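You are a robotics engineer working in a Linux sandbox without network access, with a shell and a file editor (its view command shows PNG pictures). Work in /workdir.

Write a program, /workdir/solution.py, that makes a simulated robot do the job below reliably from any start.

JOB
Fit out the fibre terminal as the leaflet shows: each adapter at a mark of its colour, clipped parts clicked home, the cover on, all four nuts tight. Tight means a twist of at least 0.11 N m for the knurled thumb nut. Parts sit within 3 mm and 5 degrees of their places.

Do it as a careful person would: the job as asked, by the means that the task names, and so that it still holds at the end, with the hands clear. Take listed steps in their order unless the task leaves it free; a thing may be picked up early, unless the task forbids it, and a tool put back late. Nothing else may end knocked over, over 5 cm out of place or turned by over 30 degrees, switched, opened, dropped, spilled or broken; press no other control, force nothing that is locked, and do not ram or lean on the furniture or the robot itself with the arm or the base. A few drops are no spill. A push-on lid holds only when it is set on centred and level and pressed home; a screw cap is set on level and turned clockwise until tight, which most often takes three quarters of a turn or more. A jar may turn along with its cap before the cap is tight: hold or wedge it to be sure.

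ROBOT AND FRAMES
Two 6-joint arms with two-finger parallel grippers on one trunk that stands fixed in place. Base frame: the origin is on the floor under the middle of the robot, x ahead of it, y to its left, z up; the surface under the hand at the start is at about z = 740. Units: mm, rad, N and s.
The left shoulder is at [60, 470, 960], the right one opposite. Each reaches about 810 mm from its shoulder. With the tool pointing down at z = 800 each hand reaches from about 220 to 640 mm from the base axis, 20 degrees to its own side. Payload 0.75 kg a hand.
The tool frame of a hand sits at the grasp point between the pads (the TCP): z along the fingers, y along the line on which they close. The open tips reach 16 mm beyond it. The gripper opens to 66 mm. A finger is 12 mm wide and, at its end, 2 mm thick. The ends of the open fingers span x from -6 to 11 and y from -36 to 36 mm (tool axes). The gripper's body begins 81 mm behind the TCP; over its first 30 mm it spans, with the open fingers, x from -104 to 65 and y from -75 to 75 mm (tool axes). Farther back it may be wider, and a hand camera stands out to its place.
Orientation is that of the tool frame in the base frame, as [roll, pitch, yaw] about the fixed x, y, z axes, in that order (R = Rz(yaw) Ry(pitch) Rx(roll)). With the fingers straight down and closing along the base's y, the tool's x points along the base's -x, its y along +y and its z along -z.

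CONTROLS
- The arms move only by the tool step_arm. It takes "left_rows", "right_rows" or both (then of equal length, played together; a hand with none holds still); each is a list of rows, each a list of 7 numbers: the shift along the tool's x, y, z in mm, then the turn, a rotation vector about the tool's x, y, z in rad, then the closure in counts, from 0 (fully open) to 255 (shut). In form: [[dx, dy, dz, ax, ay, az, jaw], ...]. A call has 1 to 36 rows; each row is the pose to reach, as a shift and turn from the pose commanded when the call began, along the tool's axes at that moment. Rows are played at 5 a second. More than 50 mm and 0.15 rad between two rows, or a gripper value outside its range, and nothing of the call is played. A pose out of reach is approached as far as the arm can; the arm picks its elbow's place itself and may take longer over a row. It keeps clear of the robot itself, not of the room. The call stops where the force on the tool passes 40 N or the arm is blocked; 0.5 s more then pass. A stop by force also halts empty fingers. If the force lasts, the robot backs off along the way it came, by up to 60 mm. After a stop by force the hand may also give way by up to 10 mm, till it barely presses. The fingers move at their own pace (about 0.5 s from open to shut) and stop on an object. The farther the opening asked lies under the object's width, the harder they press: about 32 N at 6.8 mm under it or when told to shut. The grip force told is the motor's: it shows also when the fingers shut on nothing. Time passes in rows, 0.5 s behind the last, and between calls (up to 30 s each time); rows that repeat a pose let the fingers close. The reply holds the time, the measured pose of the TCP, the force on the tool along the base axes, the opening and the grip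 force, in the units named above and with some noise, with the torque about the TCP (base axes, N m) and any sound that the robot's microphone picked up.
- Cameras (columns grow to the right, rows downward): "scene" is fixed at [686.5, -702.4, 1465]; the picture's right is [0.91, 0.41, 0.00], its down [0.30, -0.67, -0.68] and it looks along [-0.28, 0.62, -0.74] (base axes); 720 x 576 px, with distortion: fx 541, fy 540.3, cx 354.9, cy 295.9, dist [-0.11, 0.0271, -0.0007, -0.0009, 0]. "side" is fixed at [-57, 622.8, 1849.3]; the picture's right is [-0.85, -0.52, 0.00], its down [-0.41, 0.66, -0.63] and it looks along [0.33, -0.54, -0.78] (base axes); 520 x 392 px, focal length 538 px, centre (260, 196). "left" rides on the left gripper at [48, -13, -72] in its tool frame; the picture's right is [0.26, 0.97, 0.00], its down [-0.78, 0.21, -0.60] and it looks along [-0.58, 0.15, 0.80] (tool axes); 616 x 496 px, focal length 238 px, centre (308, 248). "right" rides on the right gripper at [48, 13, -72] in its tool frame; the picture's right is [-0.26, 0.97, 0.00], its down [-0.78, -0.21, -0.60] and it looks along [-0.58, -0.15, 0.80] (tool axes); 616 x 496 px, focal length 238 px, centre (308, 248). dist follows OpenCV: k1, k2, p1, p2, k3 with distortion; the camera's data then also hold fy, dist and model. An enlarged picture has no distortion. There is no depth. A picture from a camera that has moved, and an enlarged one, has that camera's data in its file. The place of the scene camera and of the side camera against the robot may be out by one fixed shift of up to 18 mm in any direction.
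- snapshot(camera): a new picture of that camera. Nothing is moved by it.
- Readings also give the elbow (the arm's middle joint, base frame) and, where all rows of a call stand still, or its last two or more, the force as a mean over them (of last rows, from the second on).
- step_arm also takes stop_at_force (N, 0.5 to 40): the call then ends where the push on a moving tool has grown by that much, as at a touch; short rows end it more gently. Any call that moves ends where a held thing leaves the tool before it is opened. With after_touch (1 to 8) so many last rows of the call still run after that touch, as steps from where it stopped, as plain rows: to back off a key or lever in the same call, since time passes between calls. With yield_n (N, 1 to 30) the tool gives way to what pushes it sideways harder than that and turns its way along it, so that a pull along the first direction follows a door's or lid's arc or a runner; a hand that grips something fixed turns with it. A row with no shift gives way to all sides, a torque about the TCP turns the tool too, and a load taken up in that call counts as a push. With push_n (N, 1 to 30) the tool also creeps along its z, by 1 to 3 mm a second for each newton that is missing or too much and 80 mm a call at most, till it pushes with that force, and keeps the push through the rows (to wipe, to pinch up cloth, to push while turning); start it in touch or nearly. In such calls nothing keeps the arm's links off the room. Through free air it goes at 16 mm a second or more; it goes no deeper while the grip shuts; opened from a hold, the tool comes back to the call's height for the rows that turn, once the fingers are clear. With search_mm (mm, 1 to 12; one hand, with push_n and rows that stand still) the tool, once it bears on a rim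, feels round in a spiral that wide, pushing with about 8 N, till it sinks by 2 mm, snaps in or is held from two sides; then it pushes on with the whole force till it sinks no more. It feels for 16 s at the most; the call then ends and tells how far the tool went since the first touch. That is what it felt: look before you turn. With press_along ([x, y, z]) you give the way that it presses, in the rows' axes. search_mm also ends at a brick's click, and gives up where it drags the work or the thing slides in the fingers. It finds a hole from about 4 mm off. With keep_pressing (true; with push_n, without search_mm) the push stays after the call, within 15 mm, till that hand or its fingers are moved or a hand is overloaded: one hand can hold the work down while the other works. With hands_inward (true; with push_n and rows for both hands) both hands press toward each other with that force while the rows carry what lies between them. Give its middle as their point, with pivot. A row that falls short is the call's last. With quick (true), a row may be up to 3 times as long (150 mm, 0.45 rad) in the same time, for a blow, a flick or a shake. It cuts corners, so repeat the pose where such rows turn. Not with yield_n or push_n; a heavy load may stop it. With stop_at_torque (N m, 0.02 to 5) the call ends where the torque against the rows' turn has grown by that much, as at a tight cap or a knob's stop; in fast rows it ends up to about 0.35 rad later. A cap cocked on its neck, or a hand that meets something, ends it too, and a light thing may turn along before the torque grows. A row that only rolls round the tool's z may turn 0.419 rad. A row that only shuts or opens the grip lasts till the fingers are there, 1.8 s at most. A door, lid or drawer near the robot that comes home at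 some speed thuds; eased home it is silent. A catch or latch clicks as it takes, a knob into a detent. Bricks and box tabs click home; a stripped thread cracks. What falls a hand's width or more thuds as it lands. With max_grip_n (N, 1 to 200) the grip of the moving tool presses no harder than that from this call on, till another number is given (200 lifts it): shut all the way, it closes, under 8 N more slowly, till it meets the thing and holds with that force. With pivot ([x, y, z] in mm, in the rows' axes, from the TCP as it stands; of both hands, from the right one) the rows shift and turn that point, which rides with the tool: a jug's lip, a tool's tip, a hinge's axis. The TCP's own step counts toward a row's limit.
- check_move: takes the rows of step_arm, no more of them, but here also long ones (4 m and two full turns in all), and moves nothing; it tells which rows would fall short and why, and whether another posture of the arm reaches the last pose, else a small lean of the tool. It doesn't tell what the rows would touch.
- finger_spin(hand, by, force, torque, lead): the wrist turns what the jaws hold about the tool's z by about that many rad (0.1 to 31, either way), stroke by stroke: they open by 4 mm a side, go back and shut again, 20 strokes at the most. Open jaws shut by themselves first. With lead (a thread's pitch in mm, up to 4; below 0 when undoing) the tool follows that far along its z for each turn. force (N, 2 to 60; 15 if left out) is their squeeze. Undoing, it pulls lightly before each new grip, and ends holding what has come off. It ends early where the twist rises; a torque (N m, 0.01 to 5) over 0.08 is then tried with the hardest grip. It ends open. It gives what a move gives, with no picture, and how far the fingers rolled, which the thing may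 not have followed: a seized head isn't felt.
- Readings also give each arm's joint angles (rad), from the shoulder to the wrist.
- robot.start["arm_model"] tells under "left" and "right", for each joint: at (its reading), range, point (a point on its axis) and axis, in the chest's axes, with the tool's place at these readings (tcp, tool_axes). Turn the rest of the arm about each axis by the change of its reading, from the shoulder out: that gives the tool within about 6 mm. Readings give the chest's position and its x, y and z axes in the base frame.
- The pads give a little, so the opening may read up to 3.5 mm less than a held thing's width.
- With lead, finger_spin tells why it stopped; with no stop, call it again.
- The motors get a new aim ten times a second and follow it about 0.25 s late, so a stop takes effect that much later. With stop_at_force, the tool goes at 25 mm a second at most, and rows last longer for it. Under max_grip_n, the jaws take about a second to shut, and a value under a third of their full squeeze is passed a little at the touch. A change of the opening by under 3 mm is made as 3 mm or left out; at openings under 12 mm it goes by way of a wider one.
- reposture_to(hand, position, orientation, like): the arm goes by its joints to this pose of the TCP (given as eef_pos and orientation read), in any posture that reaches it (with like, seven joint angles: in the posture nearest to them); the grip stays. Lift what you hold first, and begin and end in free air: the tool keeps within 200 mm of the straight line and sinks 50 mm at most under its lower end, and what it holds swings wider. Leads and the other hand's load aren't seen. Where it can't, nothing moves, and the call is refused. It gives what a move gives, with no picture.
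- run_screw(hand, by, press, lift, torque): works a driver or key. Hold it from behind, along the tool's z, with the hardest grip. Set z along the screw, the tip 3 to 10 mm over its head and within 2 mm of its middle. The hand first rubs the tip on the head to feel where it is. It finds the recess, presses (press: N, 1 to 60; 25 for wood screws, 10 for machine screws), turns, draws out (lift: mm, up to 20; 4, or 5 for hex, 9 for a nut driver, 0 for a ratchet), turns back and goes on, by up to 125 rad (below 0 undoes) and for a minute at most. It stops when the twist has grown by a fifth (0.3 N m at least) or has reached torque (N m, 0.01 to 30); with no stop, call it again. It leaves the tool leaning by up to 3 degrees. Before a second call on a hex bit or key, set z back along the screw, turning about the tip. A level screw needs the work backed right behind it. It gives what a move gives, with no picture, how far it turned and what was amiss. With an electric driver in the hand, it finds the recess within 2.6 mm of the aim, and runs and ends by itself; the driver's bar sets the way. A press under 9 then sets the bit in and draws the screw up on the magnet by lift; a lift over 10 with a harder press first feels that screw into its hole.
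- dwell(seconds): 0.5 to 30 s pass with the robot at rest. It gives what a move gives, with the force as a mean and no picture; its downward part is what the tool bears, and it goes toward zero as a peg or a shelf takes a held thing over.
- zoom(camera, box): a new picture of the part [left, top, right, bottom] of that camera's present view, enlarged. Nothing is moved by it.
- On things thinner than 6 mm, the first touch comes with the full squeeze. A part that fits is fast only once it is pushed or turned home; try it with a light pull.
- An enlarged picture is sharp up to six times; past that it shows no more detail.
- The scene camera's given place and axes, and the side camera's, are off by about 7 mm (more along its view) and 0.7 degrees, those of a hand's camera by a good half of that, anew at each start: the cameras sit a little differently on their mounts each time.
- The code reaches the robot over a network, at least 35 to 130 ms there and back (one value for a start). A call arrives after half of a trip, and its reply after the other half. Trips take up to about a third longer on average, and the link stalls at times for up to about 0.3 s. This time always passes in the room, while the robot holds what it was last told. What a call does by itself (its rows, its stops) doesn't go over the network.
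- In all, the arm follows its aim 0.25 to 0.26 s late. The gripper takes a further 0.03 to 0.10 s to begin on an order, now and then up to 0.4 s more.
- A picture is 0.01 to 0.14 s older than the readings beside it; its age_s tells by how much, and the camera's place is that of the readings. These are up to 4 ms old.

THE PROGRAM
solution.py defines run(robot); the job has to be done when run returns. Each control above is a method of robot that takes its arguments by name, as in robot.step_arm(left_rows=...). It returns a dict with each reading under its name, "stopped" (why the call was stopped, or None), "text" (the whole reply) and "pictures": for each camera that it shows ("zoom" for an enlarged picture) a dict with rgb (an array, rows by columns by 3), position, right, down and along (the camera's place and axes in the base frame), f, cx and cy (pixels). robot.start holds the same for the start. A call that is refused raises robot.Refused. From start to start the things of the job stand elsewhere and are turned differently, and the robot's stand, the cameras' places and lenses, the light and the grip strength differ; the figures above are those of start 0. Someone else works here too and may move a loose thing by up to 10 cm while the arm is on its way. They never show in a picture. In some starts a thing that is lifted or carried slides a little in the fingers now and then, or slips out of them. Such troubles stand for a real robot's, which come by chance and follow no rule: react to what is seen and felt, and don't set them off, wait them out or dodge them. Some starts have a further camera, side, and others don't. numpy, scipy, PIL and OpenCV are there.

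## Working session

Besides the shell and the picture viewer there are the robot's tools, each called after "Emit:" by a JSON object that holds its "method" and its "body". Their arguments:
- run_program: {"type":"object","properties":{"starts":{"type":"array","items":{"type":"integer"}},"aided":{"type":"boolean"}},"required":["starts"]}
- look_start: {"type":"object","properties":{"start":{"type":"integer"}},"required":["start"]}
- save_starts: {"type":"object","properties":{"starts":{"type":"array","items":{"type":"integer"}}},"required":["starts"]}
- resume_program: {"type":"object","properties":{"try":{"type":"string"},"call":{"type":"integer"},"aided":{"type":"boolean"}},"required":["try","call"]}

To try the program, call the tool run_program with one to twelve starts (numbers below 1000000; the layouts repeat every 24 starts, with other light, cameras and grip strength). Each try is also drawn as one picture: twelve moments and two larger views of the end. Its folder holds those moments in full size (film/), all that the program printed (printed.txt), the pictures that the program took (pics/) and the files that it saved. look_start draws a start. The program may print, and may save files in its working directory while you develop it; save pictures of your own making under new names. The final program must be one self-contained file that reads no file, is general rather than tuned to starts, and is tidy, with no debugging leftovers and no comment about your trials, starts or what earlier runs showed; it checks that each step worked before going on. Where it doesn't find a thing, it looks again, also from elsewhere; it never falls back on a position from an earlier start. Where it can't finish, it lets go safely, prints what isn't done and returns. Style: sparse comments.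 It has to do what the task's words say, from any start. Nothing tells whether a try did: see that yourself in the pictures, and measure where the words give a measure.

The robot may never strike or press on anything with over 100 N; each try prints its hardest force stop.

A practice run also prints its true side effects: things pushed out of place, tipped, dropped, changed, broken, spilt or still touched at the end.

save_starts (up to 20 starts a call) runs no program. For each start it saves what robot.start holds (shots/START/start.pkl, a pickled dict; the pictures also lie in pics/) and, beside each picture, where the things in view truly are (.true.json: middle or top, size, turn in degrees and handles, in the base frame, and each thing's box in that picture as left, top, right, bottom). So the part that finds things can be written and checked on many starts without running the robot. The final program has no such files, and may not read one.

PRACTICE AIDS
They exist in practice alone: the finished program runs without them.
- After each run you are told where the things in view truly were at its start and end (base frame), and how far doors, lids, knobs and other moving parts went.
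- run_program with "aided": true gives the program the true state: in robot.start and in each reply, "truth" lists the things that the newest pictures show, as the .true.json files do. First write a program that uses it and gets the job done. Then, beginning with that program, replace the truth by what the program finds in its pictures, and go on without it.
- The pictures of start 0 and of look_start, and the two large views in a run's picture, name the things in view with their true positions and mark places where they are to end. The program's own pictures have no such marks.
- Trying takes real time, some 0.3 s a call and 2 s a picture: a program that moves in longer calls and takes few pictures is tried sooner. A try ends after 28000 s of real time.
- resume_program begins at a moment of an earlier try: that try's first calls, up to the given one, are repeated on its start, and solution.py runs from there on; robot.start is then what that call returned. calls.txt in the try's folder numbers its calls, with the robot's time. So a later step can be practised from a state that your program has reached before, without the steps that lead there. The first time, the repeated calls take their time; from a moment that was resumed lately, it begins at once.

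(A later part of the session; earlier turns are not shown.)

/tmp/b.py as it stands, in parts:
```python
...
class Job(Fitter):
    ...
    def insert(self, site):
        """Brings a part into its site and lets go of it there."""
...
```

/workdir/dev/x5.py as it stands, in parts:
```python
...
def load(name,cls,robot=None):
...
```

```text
Trying again: the nut is not where it should be
  at call 2871
Stopped: the nut is not where it should be
Not done: nut
END real 6605.84 cpu 1484.24 rss 336

start 39: the program ran to its end; ended at 2893 s after 1509 calls; force stops 0; side effects: none; picture: runs/042_start39/film.png
truly, at the start (base frame, mm): terminal shell middle [451.0, -48.0, 764.0], turned -89.0 degrees; cable clamp middle [351.0, 162.0, 744.0], turned 99.0 degrees; splice deck middle [432.0, 160.0, 745.0], turned -73.0 degrees; clear terminal cover middle [398.0, -315.0, 757.0], turned 0.0 degrees; blue adapter middle [319.0, 235.0, 745.0], turned 26.0 degrees; blue adapter middle [291.0, 8.0, 745.0], turned 165.0 degrees; green adapter middle [306.0, 66.0, 745.0], turned 72.0 degrees; green adapter middle [374.0, -209.0, 745.0], turned -6.0 degrees; blue adapter middle [328.0, -69.0, 745.0], turned 3.0 degrees; green adapter middle [342.0, 6.0, 745.0], turned 90.0 degrees; cable grommet middle [612.0, -215.0, 746.0], turned -104.0 degrees; cable grommet middle [309.0, -151.0, 746.0], turned 87.0 degrees; fibre spool middle [626.0, 64.0, 748.0], turned 153.0 degrees; fibre spool middle [432.0, 279.0, 748.0], turned 106.0 degrees; splitter module middle [691.0, 170.0, 746.0], turned -25.0 degrees; knurled thumb nut middle [557.0, 11.0, 747.0], turned -118.0 degrees
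truly, at the end (base frame, mm): terminal shell middle [386.0, -110.0, 764.0], turned -18.0 degrees; cable clamp middle [343.0, -57.0, 756.0], turned -17.0 degrees; splice deck middle [434.0, -104.0, 761.0], turned -18.0 degrees; clear terminal cover middle [385.0, -109.0, 779.0], turned -18.0 degrees; blue adapter middle [408.0, -183.0, 757.0], turned -17.0 degrees; blue adapter middle [298.0, -148.0, 757.0], turned -18.0 degrees; green adapter middle [436.0, -192.0, 757.0], turned -18.0 degrees; green adapter middle [353.0, -166.0, 757.0], turned 162.0 degrees; blue adapter middle [326.0, -157.0, 757.0], turned 162.0 degrees; green adapter middle [381.0, -174.0, 757.0], turned -17.0 degrees; cable grommet middle [366.0, -34.0, 754.0], turned -18.0 degrees; cable grommet middle [337.0, -25.0, 754.0], turned 162.0 degrees; fibre spool middle [316.0, -98.0, 753.0], turned 175.0 degrees; fibre spool middle [358.0, -111.0, 753.0], turned 179.0 degrees; splitter module middle [421.0, -151.0, 752.0], turned -18.0 degrees; knurled thumb nut middle [368.0, -64.0, 767.0], turned -124.0 degrees
54 -0.52  0.08  0.08]
   wind 37.48 -0.02 17.80 [ 0.16  0.06 -0.36] [-8.3 -6.8 13.8]
   wind 37.67 -0.01 17.80 [ 0.   -0.02 -0.4 ] [-6.7 -7.  14. ]
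   wind 37.87 0.07 17.80 [-0.06 -0.1  -0.24] [-6.5 -7.1 14.6]
   wind 38.07 -0.03 17.80 [-0.15 -0.22 -0.37] [-7.6 -7.  13.1]
   wind 38.26 0.04 17.80 [-0.28 -0.21 -0.42] [ 2.8  0.7 16.6]
   wind 38.46 0.06 17.80 [-0.52 -0.13 -0.49] [-4.  -2.9 14.1]
   wind 38.66 0.09 17.80 [-0.55 -0.01 -0.61] [ -9.7 -10.   14. ]
   wind 38.86 0.07 17.80 [-0.08  0.18 -1.37] [ 4.8  3.9 13.6]
   wind 39.06 -0.03 17.40 [ 0.61  0.26 -2.36] [ 1.7  0.5 12.5]
   wind 39.26 0.14 16.70 [ 1.    0.08 -3.18] [-1.5 -2.6 11.2]
   wind 39.45 0.20 16.70 [ 0.81 -0.09 -3.43] [ 6.2  4.4 13.6]
   wind 39.66 0.24 16.90 [ 1.02 -0.2  -3.47] [-2.1 -2.4 11.4]
   wind 39.85 0.23 17.60 [ 0.33 -0.59 -4.38] [-0.5 -0.9  9. ]
  shell 0.57 1178 [-0.91  4.07 -0.19 -0.25  0.04 -2.31]
  seat 0.97 [0.24 0.94 2.27 0.41 0.3  0.08]
The terminal is fitted out.
END real 2939.78 cpu 180.49 rss 267

start 40: the program ran to its end; ended at 2333 s after 1196 calls; force stops 0; side effects: none; picture: runs/042_start40/film.png
truly, at the start (base frame, mm): terminal shell middle [419.0, -100.0, 764.0], turned -91.0 degrees; cable clamp middle [329.0, 245.0, 744.0], turned -92.0 degrees; splice deck middle [396.0, 135.0, 745.0], turned -80.0 degrees; clear terminal cover middle [415.0, -334.0, 757.0], turned 4.0 degrees; blue adapter middle [318.0, 84.0, 745.0], turned -106.0 degrees; blue adapter middle [267.0, -113.0, 745.0], turned 62.0 degrees; green adapter middle [248.0, 105.0, 745.0], turned -53.0 degrees; green adapter middle [317.0, -80.0, 745.0], turned -164.0 degrees; blue adapter middle [253.0, -199.0, 745.0], turned -27.0 degrees; green adapter middle [310.0, 0.0, 745.0], turned -124.0 degrees; cable grommet middle [251.0, -322.0, 746.0], turned 104.0 degrees; cable grommet middle [315.0, -206.0, 746.0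], turned 180.0 degrees; fibre spool middle [512.0, 269.0, 748.0], turned 172.0 degrees; fibre spool middle [269.0, 208.0, 748.0], turned -86.0 degrees; splitter module middle [222.0, 220.0, 746.0], turned 84.0 degrees; knurled thumb nut middle [490.0, 102.0, 747.0], turned -60.0 degrees
truly, at the end (base frame, mm): terminal shell middle [379.0, -127.0, 764.0], turned -65.0 degrees; cable clamp middle [388.0, -60.0, 756.0], turned -65.0 degrees; splice deck middle [415.0, -158.0, 761.0], turned 115.0 degrees; clear terminal cover middle [379.0, -128.0, 779.0], turned 115.0 degrees; blue adapter middle [340.0, -193.0, 757.0], turned 116.0 degrees; blue adapter middle [291.0, -88.0, 757.0], turned 115.0 degrees; green adapter middle [352.0, -220.0, 757.0], turned 115.0 degrees; green adapter middle [327.0, -167.0, 757.0], turned 115.0 degrees; blue adapter middle [303.0, -115.0, 757.0], turned 115.0 degrees; green adapter middle [315.0, -141.0, 757.0], turned -65.0 degrees; cable grommet middle [421.0, -61.0, 754.0], turned 115.0 degrees; cable grommet middle [408.0, -34.0, 754.0], turned -66.0 degrees; fibre spool middle [359.0, -108.0, 753.0], turned -74.0 degrees; fibre spool middle [340.0, -68.0, 753.0], turned 40.0 degrees; splitter module middle [372.0, -181.0, 752.0], turned 115.0 degrees; knurled thumb nut middle [332.0, -27.0, 788.0], turned 112.0 degrees
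0.1   0.21]
spin 37.28 [-0.84 -0.34 -0.81] F [-3.2 -3.4 11.9] twist 0.16 16.70
  nut 0.87 [0.47 0.59 2.04] in tool [ 0.05 -0.1  22.07]
   dry [ 0.6   2.49 -2.62 -0.21 -0.07  0.22]
   dry [-0.38 -1.16  0.09  0.12 -0.16 -0.06]
   dry [-0.25  0.93  0.21 -0.04 -0.25 -0.07]
   wind 37.48 -0.02 17.60 [ 0.44 -0.04 -0.42] [-2.7 -4.2 16.4]
   wind 37.67 -0.03 17.60 [ 0.56 -0.21 -0.38] [-5.4 -4.9 14.7]
   wind 37.88 0.01 17.60 [ 0.88 -0.33 -0.39] [-2.6 -2.4 14.6]
   wind 38.07 0.08 17.60 [ 0.92 -0.79 -0.33] [-0.5 -2.  15.3]
   wind 38.27 0.18 17.80 [ 1.01 -0.89 -0.4 ] [-1.8 -3.2 14.2]
   wind 38.47 0.08 17.80 [ 1.2  -0.94 -1.1 ] [-0.4 -1.8 14. ]
   wind 38.67 0.07 17.20 [ 1.2  -1.3  -1.78] [ 0.4 -0.2 12.6]
   wind 38.86 0.22 16.70 [ 1.45 -1.34 -2.06] [-0.2 -2.4 12.5]
   wind 39.05 0.41 16.70 [ 1.37 -1.99 -2.29] [-1.8 -3.1 10.4]
  shell 0.46 934 [ 1.56 -0.57  0.98 -0.21 -0.2  -0.8 ]
  seat 0.97 [-1.52 -1.17  1.53  0.44  0.35 -0.03]
The terminal is fitted out.
END real 2439.60 cpu 149.43 rss 280

start 41: the program ran to its end; ended at 2595 s after 1332 calls; force stops 0; side effects: none; picture: runs/042_start41/film.png
truly, at the start (base frame, mm): terminal shell middle [410.0, -120.0, 764.0], turned -90.0 degrees; cable clamp middle [263.0, 225.0, 744.0], turned 54.0 degrees; splice deck middle [491.0, 125.0, 745.0], turned 176.0 degrees; clear terminal cover middle [478.0, -384.0, 757.0], turned -1.0 degrees; blue adapter middle [305.0, 49.0, 745.0], turned 48.0 degrees; blue adapter middle [284.0, -207.0, 745.0], turned -99.0 degrees; green adapter middle [235.0, -66.0, 745.0], turned 143.0 degrees; green adapter middle [376.0, -270.0, 745.0], turned 16.0 degrees; blue adapter middle [237.0, -230.0, 745.0], turned 132.0 degrees; green adapter middle [294.0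, -54.0, 745.0], turned 130.0 degrees; cable grommet middle [223.0, -140.0, 746.0], turned 177.0 degrees; cable grommet middle [313.0, -333.0, 746.0], turned -50.0 degrees; fibre spool middle [368.0, 186.0, 748.0], turned -8.0 degrees; fibre spool middle [294.0, 106.0, 748.0], turned 4.0 degrees; splitter module middle [684.0, 135.0, 746.0], turned 93.0 degrees; knurled thumb nut middle [555.0, -18.0, 747.0], turned -98.0 degrees
truly, at the end (base frame, mm): terminal shell middle [400.0, -156.0, 764.0], turned -35.0 degrees; cable clamp middle [374.0, -92.0, 756.0], turned 145.0 degrees; splice deck middle [448.0, -164.0, 761.0], turned 145.0 degrees; clear terminal cover middle [399.0, -155.0, 779.0], turned -35.0 degrees; blue adapter middle [328.0, -183.0, 757.0], turned 146.0 degrees; blue adapter middle [304.0, -166.0, 757.0], turned -35.0 degrees; green adapter middle [423.0, -249.0, 757.0], turned 145.0 degrees; green adapter middle [352.0, -199.0, 757.0], turned 145.0 degrees; blue adapter middle [399.0, -232.0, 757.0], turned 145.0 degrees; green adapter middle [376.0, -216.0, 757.0], turned -34.0 degrees; cable grommet middle [379.0, -60.0, 754.0], turned -36.0 degrees; cable grommet middle [403.0, -77.0, 754.0], turned -36.0 degrees; fibre spool middle [373.0, -149.0, 753.0], turned 33.0 degrees; fibre spool middle [337.0, -124.0, 753.0], turned 40.0 degrees; splitter module middle [421.0, -206.0, 752.0], turned 145.0 degrees; knurled thumb nut middle [396.0, -107.0, 767.0], turned -96.0 degrees
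94 [-0.33  0.15  1.72] in tool [ 2.09 -1.79 21.84]
spin 37.29 [ 2.42  1.92 -0.62] F [-1.8 -1.   7.6] twist 0.13 16.60
  nut 0.89 [-2.72 -2.81  1.84] in tool [ 2.08  2.24 21.86]
   dry [ 0.36  1.21  2.27 -0.47 -0.13  0.22]
   dry [ 0.47 -0.12  1.23 -0.26 -0.02 -0.18]
   wind 37.48 -0.04 17.40 [ 0.33 -0.27 -0.11] [ 2.4  1.1 10.6]
   wind 37.68 -0.01 17.40 [ 0.34 -0.07  0.09] [-3.1 -1.6 10.1]
   wind 37.87 -0.01 17.40 [ 0.3  -0.06 -0.01] [-3.1 -2.2 12. ]
   wind 38.08 -0.04 17.40 [ 0.43 -0.13 -0.17] [ 2.4  0.3 11.8]
   wind 38.27 0.03 17.30 [ 0.49 -0.19 -0.24] [-0.5  0.1 10.8]
   wind 38.47 0.06 17.30 [ 0.59  0.04 -0.16] [-2.6 -2.3  9.7]
   wind 38.66 0.17 17.30 [ 0.68  0.02 -0.17] [ 3.3  1.4 10.8]
   wind 38.86 0.26 17.40 [ 0.68 -0.08 -0.19] [ 5.7  2.2 12.7]
   wind 39.07 0.13 17.80 [ 0.51 -0.35 -0.99] [ 1.2 -0.6  9.5]
  shell 0.51 1064 [ 0.03  3.26 -0.21  0.5   0.04 -2.26]
  seat 0.96 [-0.33 -0.36  2.54 -0.43  0.22 -0.09]
The terminal is fitted out.
END real 2665.43 cpu 172.55 rss 276

start 42: the program ran to its end; ended at 2120 s after 1091 calls; force stops 0; side effects: none; picture: runs/042_start42/film.png
truly, at the start (base frame, mm): terminal shell middle [410.0, 30.0, 764.0], turned -90.0 degrees; cable clamp middle [494.0, 193.0, 744.0], turned 44.0 degrees; splice deck middle [598.0, 370.0, 745.0], turned -49.0 degrees; clear terminal cover middle [469.0, -238.0, 757.0], turned -3.0 degrees; blue adapter middle [266.0, 191.0, 745.0], turned -73.0 degrees; blue adapter middle [262.0, -28.0, 745.0], turned -77.0 degrees; green adapter middle [425.0, 213.0, 745.0], turned 143.0 degrees; green adapter middle [271.0, -231.0, 745.0], turned -52.0 degrees; blue adapter middle [233.0, -132.0, 745.0], turned 177.0 degrees; green adapter middle [253.0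, 95.0, 745.0], turned -75.0 degrees; cable grommet middle [295.0, -153.0, 746.0], turned 26.0 degrees; cable grommet middle [307.0, -54.0, 746.0], turned 153.0 degrees; fibre spool middle [496.0, 392.0, 748.0], turned 22.0 degrees; fibre spool middle [338.0, 299.0, 748.0], turned 75.0 degrees; splitter module middle [429.0, 280.0, 746.0], turned 43.0 degrees; knurled thumb nut middle [552.0, 135.0, 747.0], turned -67.0 degrees
truly, at the end (base frame, mm): terminal shell middle [391.0, 9.0, 764.0], turned -70.0 degrees; cable clamp middle [407.0, 76.0, 756.0], turned -70.0 degrees; splice deck middle [425.0, -25.0, 761.0], turned -70.0 degrees; clear terminal cover middle [392.0, 9.0, 779.0], turned -70.0 degrees; blue adapter middle [317.0, 29.0, 757.0], turned -70.0 degrees; blue adapter middle [307.0, 56.0, 757.0], turned -70.0 degrees; green adapter middle [327.0, 1.0, 757.0], turned 110.0 degrees; green adapter middle [337.0, -26.0, 757.0], turned -70.0 degrees; blue adapter middle [347.0, -53.0, 757.0], turned 110.0 degrees; green adapter middle [357.0, -81.0, 757.0], turned 110.0 degrees; cable grommet middle [429.0, 99.0, 754.0], turned -69.0 degrees; cable grommet middle [440.0, 71.0, 754.0], turned 111.0 degrees; fibre spool middle [373.0, 30.0, 753.0], turned -139.0 degrees; fibre spool middle [358.0, 72.0, 753.0], turned 35.0 degrees; splitter module middle [380.0, -44.0, 752.0], turned -70.0 degrees; knurled thumb nut middle [429.0, -95.0, 788.0], turned 83.0 degrees
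75] F [ 0.9  1.2 11.6] twist 0.21 16.70
  nut 0.91 [ 0.27 -0.95  1.7 ] in tool [ 0.22 -0.64 23.57]
   dry [-0.17 -0.05 -0.29 -0.01 -0.11  0.03]
   wind 37.46 0.03 16.70 [ 0.13 -0.   -0.23] [ 0.8  1.  15.6]
   wind 37.66 -0.02 16.70 [ 0.24 -0.07 -0.12] [-0.7 -0.1 15.9]
   wind 37.86 -0.03 16.70 [ 0.13  0.02 -0.03] [-1.8 -2.7 13.5]
   wind 38.06 -0.01 16.70 [ 0.05 -0.01 -0.26] [ 1.   0.7 15.4]
   wind 38.26 0.02 16.70 [ 0.15 -0.12 -0.37] [-0.1 -0.1 13.4]
   wind 38.45 0.11 16.70 [ 0.16  0.07 -0.34] [-0.1 -1.5 14.1]
   wind 38.66 0.12 16.70 [ 0.16  0.14 -0.47] [ 5.4  4.2 14.6]
   wind 38.85 0.17 16.80 [-0.13  0.1  -0.76] [-1.1 -2.  12.3]
   wind 39.05 0.26 16.80 [-0.01  0.12 -0.96] [ 4.   1.8 15. ]
   wind 39.25 0.31 17.30 [ 0.22 -0.22 -1.35] [-2.3 -4.5 17.1]
   wind 39.45 0.19 17.90 [ 0.26 -0.08 -2.08] [ 3.5  3.4 12. ]
  shell 0.54 1041 [-0.97  0.33  0.72 -0.69  0.17 -0.2 ]
  seat 0.97 [ 0.03 -1.17  1.31  0.41  0.43 -0.13]
The terminal is fitted out.
END real 2319.08 cpu 159.75 rss 300

start 49: the program ran to its end; ended at 2924 s after 1635 calls; force stops 0; side effects: none; picture: runs/042_start49/film.png
truly, at the start (base frame, mm): terminal shell middle [454.0, -150.0, 764.0], turned 94.0 degrees; cable clamp middle [309.0, 105.0, 744.0], turned 60.0 degrees; splice deck middle [564.0, 55.0, 745.0], turned 160.0 degrees; clear terminal cover middle [539.0, -388.0, 757.0], turned 5.0 degrees; blue adapter middle [264.0, 40.0, 745.0], turned 53.0 degrees; blue adapter middle [347.0, -191.0, 745.0], turned -90.0 degrees; green adapter middle [276.0, -9.0, 745.0], turned -152.0 degrees; green adapter middle [373.0, -315.0, 745.0], turned -9.0 degrees; blue adapter middle [280.0, -286.0, 745.0], turned -109.0 degrees; green adapter middle [283.0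, -146.0, 745.0], turned -61.0 degrees; cable grommet middle [282.0, -225.0, 746.0], turned 59.0 degrees; cable grommet middle [326.0, -387.0, 746.0], turned 173.0 degrees; fibre spool middle [399.0, 158.0, 748.0], turned 141.0 degrees; fibre spool middle [336.0, 1.0, 748.0], turned -58.0 degrees; splitter module middle [323.0, 228.0, 746.0], turned -12.0 degrees; knurled thumb nut middle [656.0, -61.0, 747.0], turned 129.0 degrees
truly, at the end (base frame, mm): terminal shell middle [461.0, -188.0, 764.0], turned 121.0 degrees; cable clamp middle [457.0, -256.0, 756.0], turned -59.0 degrees; splice deck middle [421.0, -161.0, 761.0], turned -59.0 degrees; clear terminal cover middle [461.0, -187.0, 779.0], turned -59.0 degrees; blue adapter middle [492.0, -118.0, 757.0], turned 121.0 degrees; blue adapter middle [553.0, -217.0, 757.0], turned 122.0 degrees; green adapter middle [477.0, -93.0, 757.0], turned -59.0 degrees; green adapter middle [523.0, -167.0, 757.0], turned -59.0 degrees; blue adapter middle [537.0, -192.0, 757.0], turned 121.0 degrees; green adapter middle [507.0, -142.0, 757.0], turned -59.0 degrees; cable grommet middle [441.0, -284.0, 754.0], turned -60.0 degrees; cable grommet middle [426.0, -258.0, 754.0], turned 120.0 degrees; fibre spool middle [483.0, -205.0, 753.0], turned -12.0 degrees; fibre spool middle [505.0, -242.0, 753.0], turned 152.0 degrees; splitter module middle [461.0, -133.0, 752.0], turned 121.0 degrees; knurled thumb nut middle [403.0, -93.0, 788.0], turned 7.0 degrees
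6.39 [ 0.76 -0.03 -1.33] F [-4.2 -5.9  6.9] twist 0.18 16.80
  nut 0.89 [0.35 0.2  1.15] in tool [ 0.93 -0.95 23.66]
spin 31.98 [ 0.73 -0.27 -1.35] F [-1.6 -1.   8.8] twist 0.13 16.80
  nut 0.89 [ 0.37 -0.02  1.54] in tool [ 0.07  0.02 23.3 ]
spin 37.28 [ 1.4   0.44 -1.51] F [1.6 1.1 9.5] twist 0.20 16.80
  nut 0.94 [-0.4  -2.05  1.88] in tool [ 0.14  1.49 23.41]
   dry [ 2.71 -0.34  1.61 -0.19  0.23  0.13]
   dry [ 0.61  0.06 -1.45 -0.16  0.09 -0.06]
   wind 37.48 -0.01 17.10 [-0.13  0.19 -0.39] [-2.4 -3.4 13.9]
   wind 37.67 0.02 17.10 [-0.23  0.11 -0.45] [-5.8 -8.8 14.4]
   wind 37.87 0.09 17.10 [-0.36  0.14 -0.47] [-3.3 -4.6 15.2]
   wind 38.07 0.22 17.10 [-0.46  0.19 -0.71] [-3.6 -5.7 15.5]
   wind 38.26 0.28 17.40 [-0.79  0.75 -1.08] [-4.8 -6.3 14.1]
   wind 38.47 0.14 18.00 [-0.58  0.94 -2.79] [-2.2 -3.4 13. ]
  shell 0.54 1544 [ 0.39 -0.28  0.33  0.59  0.17  0.13]
  seat 0.88 [ 0.12  0.6   1.61 -0.13  0.23 -0.02]
The terminal is fitted out.
END real 3066.81 cpu 328.58 rss 304
```

```bash
cd /workdir; cat dev/tr.sh; for s in 29 30 33 34 35 36 39 40 41 42 49; do echo "#### $s"; dev/tr.sh 042_start$s 130 | head -30; done
```

```text
#!/bin/bash
# troubles of a run
grep -h -e '^===' -e '^Trying' -e '^Stopped' -e 'stopped in' -e 'thud' -e '^found' -e '^INJECTED' -e 'crack' -e Traceback -e '^Not done' -e '^The term' /workdir/runs/$1/printed.txt | sed -n '/^===/,$p' | sed -e 's/ real .*//' -e 's/; the commanded.*//' -e "s/\['stopped in row [0-9]* (\(.\)[a-z]* hand):/\1/" -e 's/Trying again: /! /' -e 's/=== site /#/' -e 's/ call / c/' -e 's/ t \([0-9]*\)\.[0-9]*/ t\1/' | uniq -c | sed 's/^ *1 //; s/^ *//' | awk '/^#/{printf "\n%s",$0; next}{printf " | %s",$0}' | awk '{ if (index($0,"|")) {if(n)print ""; print; n=0} else {printf "%s; ",$0; n=1}}' | cut -c1-${2:-700}; echo
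#### 29
; #0 spool c119 t300; #1 spool c155 t369; 
#2 splitter c193 t447 | ! the splitter does not click, so it is upside down
#3 blue adapter c349 t736 | ! the blue adapter is not where it should be | found blue adapter 0.91 [294.57 108.93 745.  ] [-0. -0.
#4 blue adapter c391 t826; #5 green adapter c423 t882; #6 green adapter c445 t917; #7 blue adapter c468 t959; #8 green adapter c52
#19 nut c1219 t2229 | The terminal is fitted out.

#### 30
; #0 spool c115 t309; #1 spool c151 t383; #2 splitter c190 t464; #3 blue adapter c247 t582; #4 blue adapter c279 t637; #5 green ad
#10 grommet c462 t1009 | 12 ! the fingers did not get round the grommet | Stopped: the fingers did not get round the grommet | Not

#### 33
; #0 spool c110 t280; #1 spool c129 t310; #2 splitter c159 t372; #3 blue adapter c192 t447; #4 blue adapter c213 t485; #5 green ad
#19 nut c1062 t1967 | The terminal is fitted out.

#### 34
; #0 spool c141 t364; #1 spool c179 t439; 
#2 splitter c224 t525 | ! the splitter is not where it should be | found splitter 0.72 [340.13  89.1  746.  ] [0. 1. 0.]
#3 blue adapter c267 t623; #4 blue adapter c286 t658; #5 green adapter c317 t708; #6 green adapter c345 t755; #7 blue adapter c367
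#17 cover c917 t1775 | [924 step_arm] r the held thing left the tool | ! the arm was stopped on its way | found cover 0.96 [ 373.8
#18 nut c975 t1864; 
#19 nut c1094 t2054 | The terminal is fitted out.

#### 35
; #0 spool c96 t264; #1 spool c130 t334; #2 splitter c174 t418; #3 blue adapter c216 t496; #4 blue adapter c237 t532; #5 green ada
#13 nut c735 t1446 | ! the fingers missed the nut
#14 deck c874 t1665; #15 holder c909 t1740; #16 holder c941 t1812; #17 cover c988 t1904; #18 nut c1020 t1952; 
#19 nut c1161 t2167 | The terminal is fitted out.

#### 36
; #0 spool c88 t244; #1 spool c121 t312; 
#2 splitter c157 t384 | ! the splitter does not click, so it is upside down
#3 blue adapter c291 t661; #4 blue adapter c312 t699; #5 green adapter c332 t731; #6 green adapter c369 t786; #7 blue adapter c392
#10 grommet c508 t1062 | [520 step_arm] r the force on the tool passed its limit at 40 N (the readings are from after the stop) | 

#### 39
; #0 spool c128 t335; #1 spool c164 t412; 
#2 splitter c217 t521 | ! the splitter does not click, so it is upside down
#3 blue adapter c368 t831; #4 blue adapter c390 t871; #5 green adapter c414 t919; #6 green adapter c437 t964; #7 blue adapter c473
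#12 nut c754 t1579 | ! the fingers missed the nut
#13 nut c887 t1808; 
#14 deck c1024 t2035 | ! the deck is not where it should be | found deck 0.90 [433.5  241.61 745.23] [ 0. -0.  1.]
#15 holder c1099 t2183; #16 holder c1158 t2293; #17 cover c1204 t2388; #18 nut c1235 t2433; 
#19 nut c1357 t2644 | The terminal is fitted out.

#### 40
; #0 spool c103 t295; #1 spool c141 t373; #2 splitter c178 t451; #3 blue adapter c223 t550; #4 blue adapter c246 t593; #5 green ad
#19 nut c1073 t2121 | The terminal is fitted out.

#### 41
; #0 spool c134 t354; #1 spool c169 t429; 
#2 splitter c204 t504 | 2 ! the splitter does not click, so it is upside down
#3 blue adapter c386 t882; #4 blue adapter c406 t919; #5 green adapter c427 t958; #6 green adapter c448 t1000; #7 blue adapter c47
#19 nut c1212 t2393 | The terminal is fitted out.

#### 42
; #0 spool c91 t257; #1 spool c115 t296; #2 splitter c141 t342; #3 blue adapter c179 t417; #4 blue adapter c203 t464; #5 green ada
#17 cover c809 t1619 | [818 step_arm] r the held thing left the tool | ! the arm was stopped on its way | found cover 0.73 [ 469.7
#18 nut c865 t1742; 
#19 nut c977 t1928 | The terminal is fitted out.

#### 49
; #0 spool c94 t257; #1 spool c116 t294; 
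#2 splitter c155 t372 | ! the splitter does not click, so it is upside down | ! the splitter is not where it should be | found spl
#3 blue adapter c620 t1244; #4 blue adapter c653 t1299; #5 green adapter c676 t1341; #6 green adapter c700 t1382; #7 blue adapter 
#19 nut c1517 t2732 | The terminal is fitted out.
```

```bash
cd /workdir; grep -v '^$' runs/042_start30/printed.txt | awk '/=== site 9/,0' | cut -c1-160 | head -120; ls runs/042_start30/dbg | tail -30 | tr '\n' ' '; grep '^found' runs/042_start30/printed.txt
```

```text
=== site 9 grommet call 413 t 916.50 real 975.17 cpu 96.50 rss 267
carry grommet 1 30.00 [344. -28.]
   dry [ 1.52  0.98 -0.56 -0.39  0.33 -0.15]
   dry [ 0.2  -0.15  2.18 -0.06  0.68  0.1 ]
   dry [ 0.38  0.5  -0.27 -0.12  0.47  0.13]
  down [0.3  1.27 0.06]
  down [0.3  1.27 0.06]
pick grommet right miss [-0.19  1.28 -0.17] z -0.73 change [-0.1   0.    0.24]
  opening 20.10 20.90
  let go 46.10 46.00 [3.58 3.59 3.6  3.61 3.62]
  differently [ 0.93 -2.38 15.   -3.14 -0.   -0.  ]
carry grommet 1 30.00 [ 320. -232.]
   dry [ 0.27  0.66 -1.16 -0.18  0.12  0.11]
  down [ 0.17 -0.35 -0.22]
  down [ 0.17 -0.35 -0.22]
pick grommet right miss [-0.43 -0.11  0.  ] z 0.51 change [ 0.96 -0.   -0.73]
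  opening 20.10 20.90
  let go 35.10 35.10 [1.83 1.81 5.37 5.38 5.38]
   dry [-0.12 -0.63 -0.35  0.01 -0.02  0.04]
  down [ 0.63 -0.27 -0.19]
  down [ 0.63 -0.27 -0.19]
pick grommet right miss [-0.39 -0.56  0.19] z 0.63 change [1.47 0.58 0.  ]
  opening 10.00 10.90
  shell 0.82 606 [ 0.09 -1.2  -1.1   0.35 -0.46  0.01]
  held 0.81 0.81 [ 0.44  0.22 -0.1   0.61 -0.06  0.51] [ 0.65 -0.03 -0.68  1.27  0.7  -0.57]
   dry [ 0.81 -1.03 -0.19  0.18  0.07 -0.13]
   dry [ 0.25 -0.09  1.06  0.18 -0.02  0.31]
  tap [-0.1  -0.34 12.98] entry 14.90 [-7.  -9.1  5.7] []
  tap2 [-0.01 -0.29  9.28]
   F 4 [-0.49 -0.28  5.8 ] [0.  0.9 4.5] []
   F 4 [-0.6   0.    1.75] [-1.1 -4.   4.9] []
   F 4 [-0.57 -0.26  1.27] [0.5 0.5 8.3] []
   F 8 [-0.39 -0.42  1.34] [-5.5 -5.6 13.2] []
  [459 step_arm] ['heard: snap']
   F 12 [-0.17 -0.37  0.34] [ 0.7  1.  15.5] ['heard: snap']
  let go 30.00 29.80 [-0.81  4.61  6.17  6.2   6.22]
  shell 0.84 652 [-0.45 -1.02 -0.23 -0.02  0.01  0.6 ]
=== site 10 grommet call 462 t 1009.40 real 1051.45 cpu 101.06 rss 267
carry grommet 2 30.00 [314.04 -47.45]
   dry [ 2.3  -0.11 -0.48  0.1   0.58 -0.04]
   dry [ 0.4   0.44  1.83 -0.    0.49  0.01]
   dry [ 1.09  1.17 -2.22 -0.27  0.59 -0.  ]
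  down [ 0.61  0.36 -0.6 ]
  down [ 0.61  0.36 -0.6 ]
pick grommet right miss [-0.54  0.65  0.38] z 0.23 change [0.36 0.56 0.  ]
  opening 20.20 20.90
  let go 46.20 46.20 [2.63 2.63 2.63 2.63 2.63]
carry grommet 1 30.00 [320. -52.]
   dry [ 3.99  0.44 -0.02 -0.06  0.69 -0.1 ]
   dry [-0.88 -0.71  1.3   0.26  0.65  0.18]
  down [-0.47  4.68 12.28]
  down [-0.73  5.15 12.4 ]
Trying again: the fingers did not get round the grommet
  at call 486
carry grommet 1 -38.00 [ 308. -232.]
   dry [-3.31 -1.65 -0.47  0.34 -0.79  0.21]
   dry [-0.62 -0.54 -0.18  0.24 -0.78 -0.17]
  down [ 1.22  1.87 13.11]
  down [ 1.44  2.27 13.39]
Trying again: the fingers did not get round the grommet
  at call 496
carry grommet 1 -38.00 [ 332. -232.]
   dry [-1.37 -2.73 -1.58  0.62 -0.7   0.31]
   dry [-1.47  0.5  -0.43  0.46 -0.82 -0.25]
   dry [-1.06  0.96  0.31  0.33 -0.76  0.02]
  down [-0.08  2.68 13.32]
  down [ 0.55  3.68 13.7 ]
Trying again: the fingers did not get round the grommet
  at call 505
carry grommet 1 -38.00 [ 356. -244.]
   dry [-3.36 -1.8   0.15  0.28 -0.51  0.05]
   dry [-0.05  1.64  0.83  0.01 -0.63  0.12]
   dry [ 0.09 -0.47  0.16  0.16 -0.55 -0.01]
  down [ 1.54  2.76 13.  ]
  down [ 2.1   3.8  13.85]
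Trying again: the fingers did not get round the grommet
  at call 516
first 0.14 796
first 0.12 870
first 0.89 688
carry grommet 1 -38.00 [ 320. -244.]
   dry [-1.56 -1.43 -0.03  0.27 -0.65  0.16]
   dry [-2.56  0.57  0.01  0.13 -0.86  0.09]
   dry [-1.3   1.35  0.65 -0.07 -0.77  0.02]
  down [ 0.55  3.28 12.86]
  down [ 0.99  4.4  13.3 ]
Trying again: the fingers did not get round the grommet
  at call 531
carry grommet 1 -38.00 [ 320. -304.]
   dry [-3.85 -1.67 -1.5   0.43 -0.51  0.16]
   dry [-1.21  0.19  0.8   0.3  -0.79 -0.3 ]
   dry [-0.39  0.03  0.58  0.44 -0.69  0.37]
  down [ 0.32  2.12 13.16]
  down [ 1.01  3.14 13.57]
Trying again: the fingers did not get round the grommet
  at call 540
carry grommet 1 -38.00 [ 296. -208.]
   dry [-1.92 -0.17 -0.8   0.15 -0.58  0.19]
   dry [-1.42  0.03  1.28  0.11 -0.75  0.1 ]
   dry [-0.52 -1.71  1.06  0.37 -0.66  0.08]
  down [ 1.04  3.2  13.01]
  down [ 0.95  3.53 13.5 ]
Trying again: the fingers did not get round the grommet
  at call 551
carry grommet 1 -38.00 [ 344. -256.]
   dry [-2.07 -0.17 -0.47  0.32 -0.58  0.16]
   dry [-1.29  0.37  1.14  0.16 -0.82  0.  ]
   dry [-1.32 -0.88  0.17  0.22 -0.66  0.11]
  down [ 0.46  2.74 13.05]
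  down [ 1.    3.69 13.62]
Trying again: the fingers did not get round the grommet
  at call 560
first 0.90 681
carry grommet 1 -38.00 [ 296. -184.]
   dry [-3.79 -1.76 -0.9   0.4  -0.82 -0.02]
   dry [-0.09  0.92  0.61  0.14 -0.68  0.23]
  down [ 0.21  1.91 13.01]
  down [ 0.75  2.66 13.1 ]
Trying again: the fingers did not get round the grommet
  at call 574
060.jpg 060.pkl 061.jpg 061.pkl 062.jpg 062.pkl 063.jpg 063.pkl 064.jpg 064.pkl 065.jpg 065.pkl 066.jpg 066.pkl 067.jpg 067.pkl 068.jpg 068.pkl 069.jpg 069.pkl 070.jpg 070.pkl 071.jpg 071.pkl 072.jpg 072.pkl 073.jpg 073.pkl 074.jpg 074.pkl found blue adapter 1.00 [ 385.04 -230.35  745.  ] [-0.  0.  1.]
found grommet 0.98 [ 288.14 -261.72  745.45] [-0.  1.  0.]
found nut 0.97 [613.91   6.74 746.88] [-0.  0.  1.]
found nut 0.97 [577.78 -55.05 746.88] [-0. -0.  1.]
found nut 0.97 [ 588.02 -179.24  746.88] [ 0. -0.  1.]
found nut 0.96 [567.11   5.15 746.88] [-0.  0.  1.]
found clamp 0.96 [581.03 169.24 743.83] [-0. -0.  1.]
found blue adapter 0.95 [302.6  -84.62 745.  ] [-0. -0.  1.]
found blue adapter 0.94 [371.49  96.27 745.  ] [0. 0. 1.]
found cover 0.94 [ 470.07 -333.78  756.7 ] [0. 0. 1.]
found grommet 0.92 [335.55 -20.76 745.45] [0. 1. 0.]
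found spool 0.91 [596.12 291.38 748.43] [-0. -0.  1.]
found green adapter 0.91 [321.44  51.49 745.  ] [-0.  0.  1.]
found holder 0.91 [522.19 163.67 747.35] [-0. -0.  1.]
found spool 0.90 [435.28 112.72 748.43] [ 0. -0.  1.]
found green adapter 0.90 [335.18 152.35 745.  ] [0. 0. 1.]
found splitter 0.90 [437.09 242.95 746.  ] [ 0.  1. -0.]
found holder 0.89 [580.82  48.55 747.35] [ 0. -0.  1.]
found deck 0.82 [342.27 246.15 745.23] [-0.  0.  1.]
found green adapter 0.85 [ 313.79 -198.97  745.  ] [-0. -0.  1.]
```

```bash
cd /workdir; grep -v '^$' runs/042_start36/printed.txt | awk '/=== site 10/,0' | cut -c1-160 | head -50;  grep '^found\|^leaflet\|^W\|^shell goal' runs/042_start36/printed.txt; cat dev/show.sh
```

```text
=== site 10 grommet call 508 t 1062.00 real 1094.27 cpu 100.37 rss 288
carry grommet 2 0.00 [ 529.67 -287.97]
   dry [-0.42  2.2  -0.06 -0.21 -0.09  0.08]
   dry [ 0.82 -0.51 -0.63 -0.14  0.03  0.02]
  down [0.98 0.23 0.76]
  down [0.98 0.23 0.76]
pick grommet right miss [ 0.51 -0.86 -0.76] z -0.62 change [ 0.49 -0.   -0.72]
  opening 14.10 15.00
  let go 40.10 40.30 [2.04 2.04 2.04 2.04 2.04]
carry grommet 1 30.00 [ 332. -124.]
  [520 step_arm] ['stopped in row 21 (right hand): the force on the tool passed its limit at 40 N (the readings are from after the stop); the commanded pose is 
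Trying again: the arm was stopped on its way
  at call 520
first 0.18 638
first 0.50 716
first 0.88 796
carry grommet 1 30.00 [ 344. -100.]
  [525 step_arm] ['stopped in row 15 (right hand): the force on the tool passed its limit at 40 N (the readings are from after the stop); the commanded pose is 
Trying again: the arm was stopped on its way
  at call 525
first 0.24 637
first 0.87 754
first 0.88 785
carry grommet 1 30.00 [ 308. -184.]
  [530 step_arm] ['stopped in row 15 (right hand): the force on the tool passed its limit at 40 N (the readings are from after the stop); the commanded pose is 
Trying again: the arm was stopped on its way
  at call 530
first 0.25 788
first 0.88 797
first 0.88 763
found nut 0.93 [ 644.77 -239.36  746.88] [-0.  0.  1.]
found nut 0.90 [ 557.67 -186.46  746.88] [ 0. -0.  1.]
carry grommet 1 30.00 [ 332. -136.]
  [543 step_arm] ['stopped in row 12 (right hand): the force on the tool passed its limit at 40 N (the readings are from after the stop); the commanded pose is 
Trying again: the arm was stopped on its way
  at call 543
first 0.20 656
first 0.85 785
first 0.89 787
carry grommet 1 30.00 [344. -88.]
  [548 step_arm] ['stopped in row 16 (right hand): the force on the tool passed its limit at 40 N (the readings are from after the stop); the commanded pose is 
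Trying again: the arm was stopped on its way
  at call 548
first 0.21 801
first 0.84 780
first 0.89 791
carry grommet 1 30.00 [ 332. -100.]
  [553 step_arm] ['stopped in row 15 (right hand): the force on the tool passed its limit at 40 N (the readings are from after the stop); the commanded pose is 
Trying again: the arm was stopped on its way
  at call 553
W [ 454.39 -171.01  738.82] -91.38 misses [1.6, 2.3, 1.2, 0.9, 1.1, 2.5, 1.2, 1.7, 2.3, 1.6, 2.7, 2.6, 2.4, 1.6, 1.1, 1.5, 2.3, 1.9, 4.1, 2.4, 1.1, 1.5, 2.2]
leaflet [ 711.11 -195.43] 3.51 0.53
found nut 1.00 [ 630.37 -154.77  746.88] [ 0. -0.  1.]
found nut 0.99 [ 644.58 -239.91  746.88] [-0. -0.  1.]
found nut 0.97 [ 558.18 -186.48  746.88] [0. 0. 1.]
found clamp 0.97 [393.04   7.75 743.83] [ 0. -0.  1.]
found grommet 0.97 [ 578.85 -302.79  745.45] [0. 1. 0.]
found nut 0.97 [ 578.21 -246.36  746.88] [-0. -0.  1.]
found grommet 0.96 [ 373.96 -432.86  745.45] [-0.  1. -0.]
found cover 0.96 [ 539.34 -415.4   756.7 ] [-0. -0.  1.]
found holder 0.96 [615.81  63.49 747.35] [ 0. -0.  1.]
found blue adapter 0.95 [ 271.38 -197.3   745.  ] [-0. -0.  1.]
found deck 0.94 [464.91 118.56 745.23] [-0.  0.  1.]
found green adapter 0.94 [ 380.96 -336.29  745.  ] [-0.  0.  1.]
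found holder 0.94 [532.43 -20.15 747.35] [-0. -0.  1.]
found blue adapter 0.91 [ 301.24 -251.1   745.  ] [-0.  0.  1.]
found spool 0.90 [374.47 172.19 748.43] [ 0. -0.  1.]
found green adapter 0.90 [ 347.3  -109.54  745.  ] [0. 0. 1.]
found blue adapter 0.87 [288.81 -91.97 745.  ] [ 0. -0.  1.]
found splitter 0.87 [482.06  -2.7  746.  ] [-0.  1. -0.]
found spool 0.86 [303.45 114.83 748.43] [-0. -0.  1.]
found green adapter 0.85 [ 288.06 -143.18  745.  ] [0. 0. 1.]
shell goal [ 434.39 -211.01] -98.88 []
found nut 0.93 [ 644.77 -239.36  746.88] [-0.  0.  1.]
found nut 0.90 [ 557.67 -186.46  746.88] [ 0. -0.  1.]
found nut 0.86 [ 644.51 -239.38  746.88] [ 0. -0.  1.]
found nut 0.92 [ 557.64 -186.52  746.88] [-0. -0.  1.]
#!/bin/bash
# show.sh run [from] [to] : condensed log
grep -v '^$' /workdir/runs/$1*/printed.txt -h | sed -n "/^=== site ${2:-0} /,/^=== site ${3:-99} /p" | grep -v -e '  dry' -e '  down' | cut -c1-${4:-150}
```

```bash
cd /workdir; cat dev/mont.py; python3 - <<'E'
import pickle,glob
for f in sorted(glob.glob('runs/042_start30/dbg/*.pkl'))[-16:]:
    d=pickle.load(open(f,'rb')); print(f[-7:],d['tag'],round(d['support'],2),d['world'][:3,3].round(1),d['world'][2,:3].round(2))
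import sys; sys.path.insert(0,'dev')
import cv2,numpy as np
ims=[cv2.imread('runs/042_start30/dbg/%03d.jpg'%k) for k in (61,62,63,64,65,66)]
ims=[cv2.resize(i,(616,496)) for i in ims]
cv2.imwrite('/tmp/m.jpg',np.vstack([np.hstack(ims[:3]),np.hstack(ims[3:])]))
E
```

```text
import sys,cv2,numpy as np
def mont(ims,out,cols=3,w=616,labels=None):
    t=[]
    for k,im in enumerate(ims):
        h=int(w*496/616); s=min(w/im.shape[1],h/im.shape[0])
        a=cv2.resize(im,None,fx=s,fy=s,interpolation=cv2.INTER_AREA); c=np.zeros((h,w,3),np.uint8); c[:a.shape[0],:a.shape[1]]=a[:h,:w]
        if labels: cv2.putText(c,str(labels[k]),(4,16),0,0.5,(0,255,255),1,cv2.LINE_AA)
        t.append(c)
    while len(t)%cols: t.append(t[0]*0)
    cv2.imwrite(out,np.vstack([np.hstack(t[i:i+cols]) for i in range(0,len(t),cols)]))
if __name__=='__main__':
    f=sys.argv[4:]
    mont([cv2.imread(x) for x in f],sys.argv[1],int(sys.argv[2]),int(sys.argv[3]),[x.split('/')[-1] for x in f])
059.pkl shell 0.84 [ 441.7 -148.4  739.6] [ 0.01 -0.    1.  ]
060.pkl sight grommet 0.94 [347.1 -28.7 755.2] [ 0.    0.01 -1.  ]
061.pkl sight grommet 0.94 [317.7 -47.8 745. ] [-0.  1.  0.]
062.pkl sight grommet 0.99 [317.5 -48.2 745. ] [0.   1.   0.01]
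063.pkl sight grommet 0.99 [317.5 -48.4 744.7] [0.   1.   0.01]
064.pkl sight grommet 0.9 [318.  -48.4 746.4] [0. 1. 0.]
065.pkl sight grommet 0.98 [317.7 -48.  744.8] [0.   1.   0.01]
066.pkl sight grommet 0.99 [317.5 -48.4 744.8] [-0.    1.    0.01]
067.pkl sight grommet 0.99 [317.8 -48.4 744.7] [0.   1.   0.01]
068.pkl sight grommet 0.9 [318.  -48.1 745.8] [0.   1.   0.01]
069.pkl sight grommet 0.99 [317.7 -48.2 744.8] [0.   1.   0.01]
070.pkl sight grommet 0.99 [317.4 -48.2 744.9] [-0.    1.    0.01]
071.pkl sight grommet 0.99 [317.7 -48.2 745. ] [-0.    1.    0.01]
072.pkl sight grommet 0.99 [317.5 -48.3 745. ] [0.   1.   0.01]
073.pkl sight grommet 0.99 [317.4 -48.3 745. ] [0.   1.   0.01]
074.pkl sight grommet 0.96 [317.5 -47.6 744.9] [-0.  1.  0.]
```

View /tmp/m.jpg

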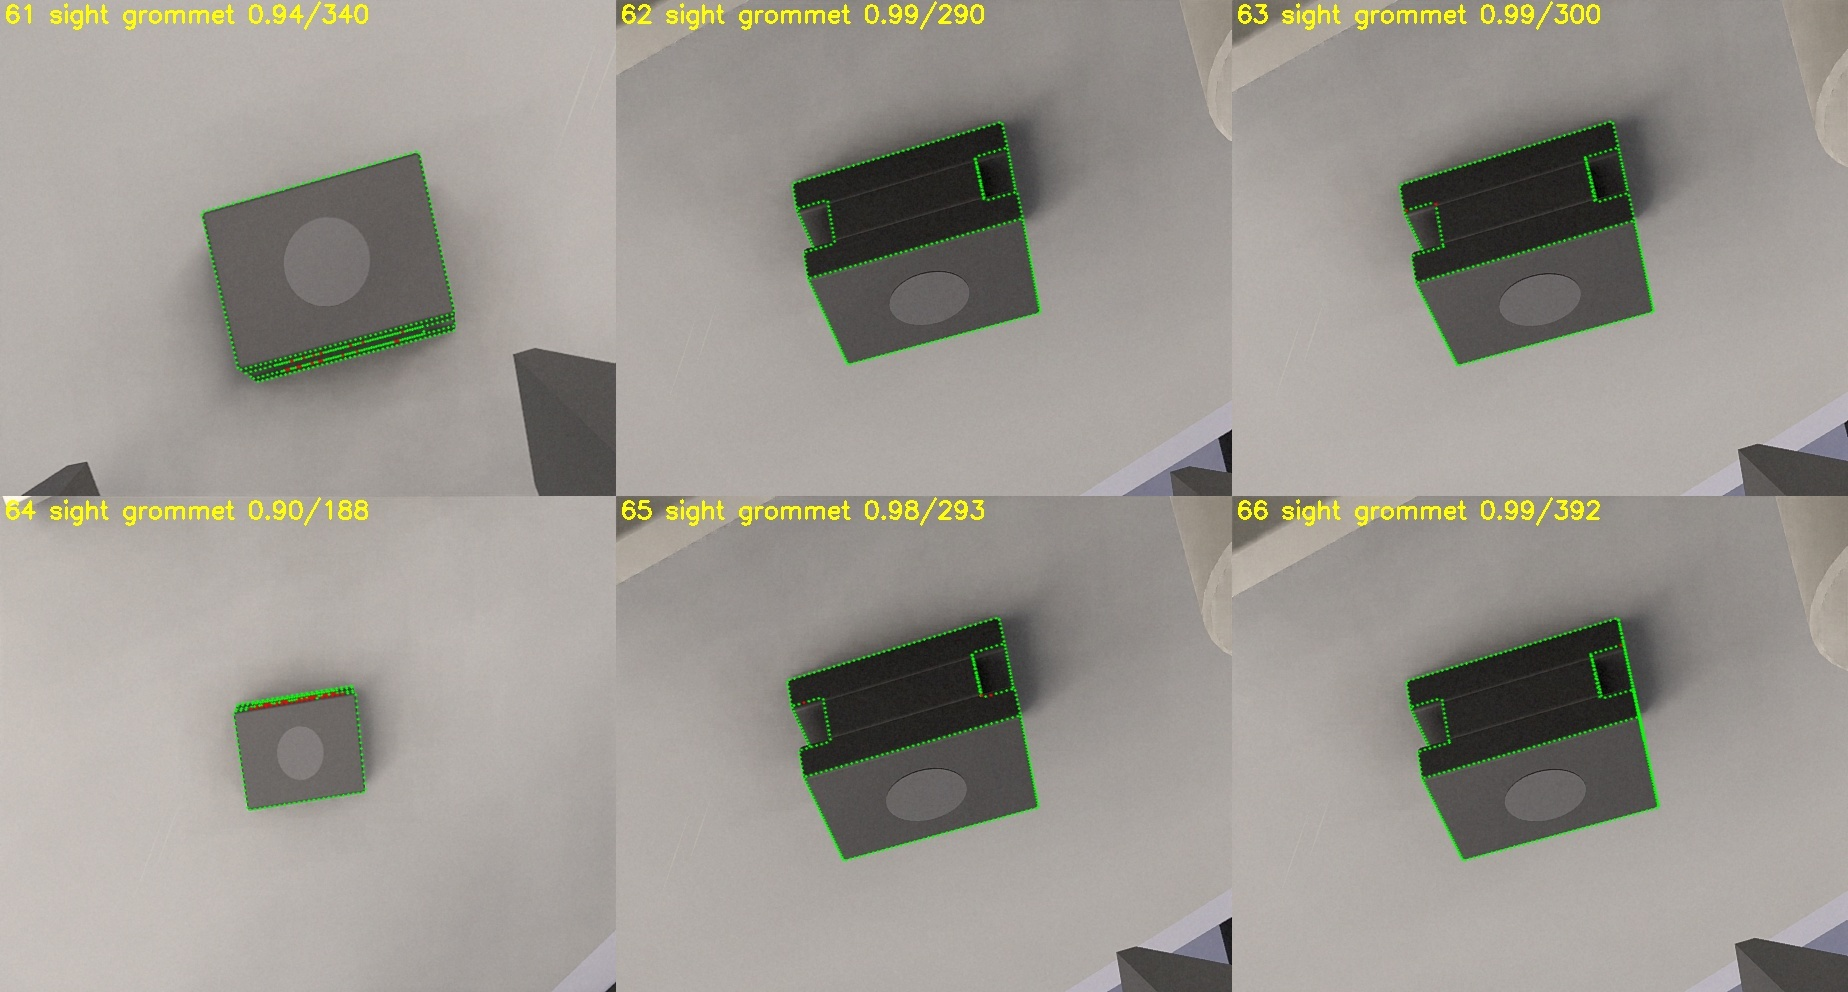

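```bash
cd /workdir; ls runs/042_start30/pics | tail -30 | tr '\n' ' '; ls runs/042_start30/film; cat runs/042_start30/film/*.json 2>/dev/null | head -5
```

```text
543_zoom.json 543_zoom.png 551_zoom.json 551_zoom.png 561_zoom.json 561_zoom.png 563_zoom.json 563_zoom.png 575_right.json 575_right.png 578_zoom.json 578_zoom.png 588_zoom.json 588_zoom.png 597_zoom.json 597_zoom.png 599_zoom.json 599_zoom.png 608_zoom.json 608_zoom.png 621_right.json 621_right.png 624_zoom.json 624_zoom.png 632_zoom.json 632_zoom.png 641_zoom.json 641_zoom.png 651_zoom.json 651_zoom.png 00_0s.png
01_40s.png
02_81s.png
03_134s.png
04_200s.png
05_292s.png
06_458s.png
07_634s.png
08_832s.png
09_979s.png
10_1145s.png
11_1280s.png
```

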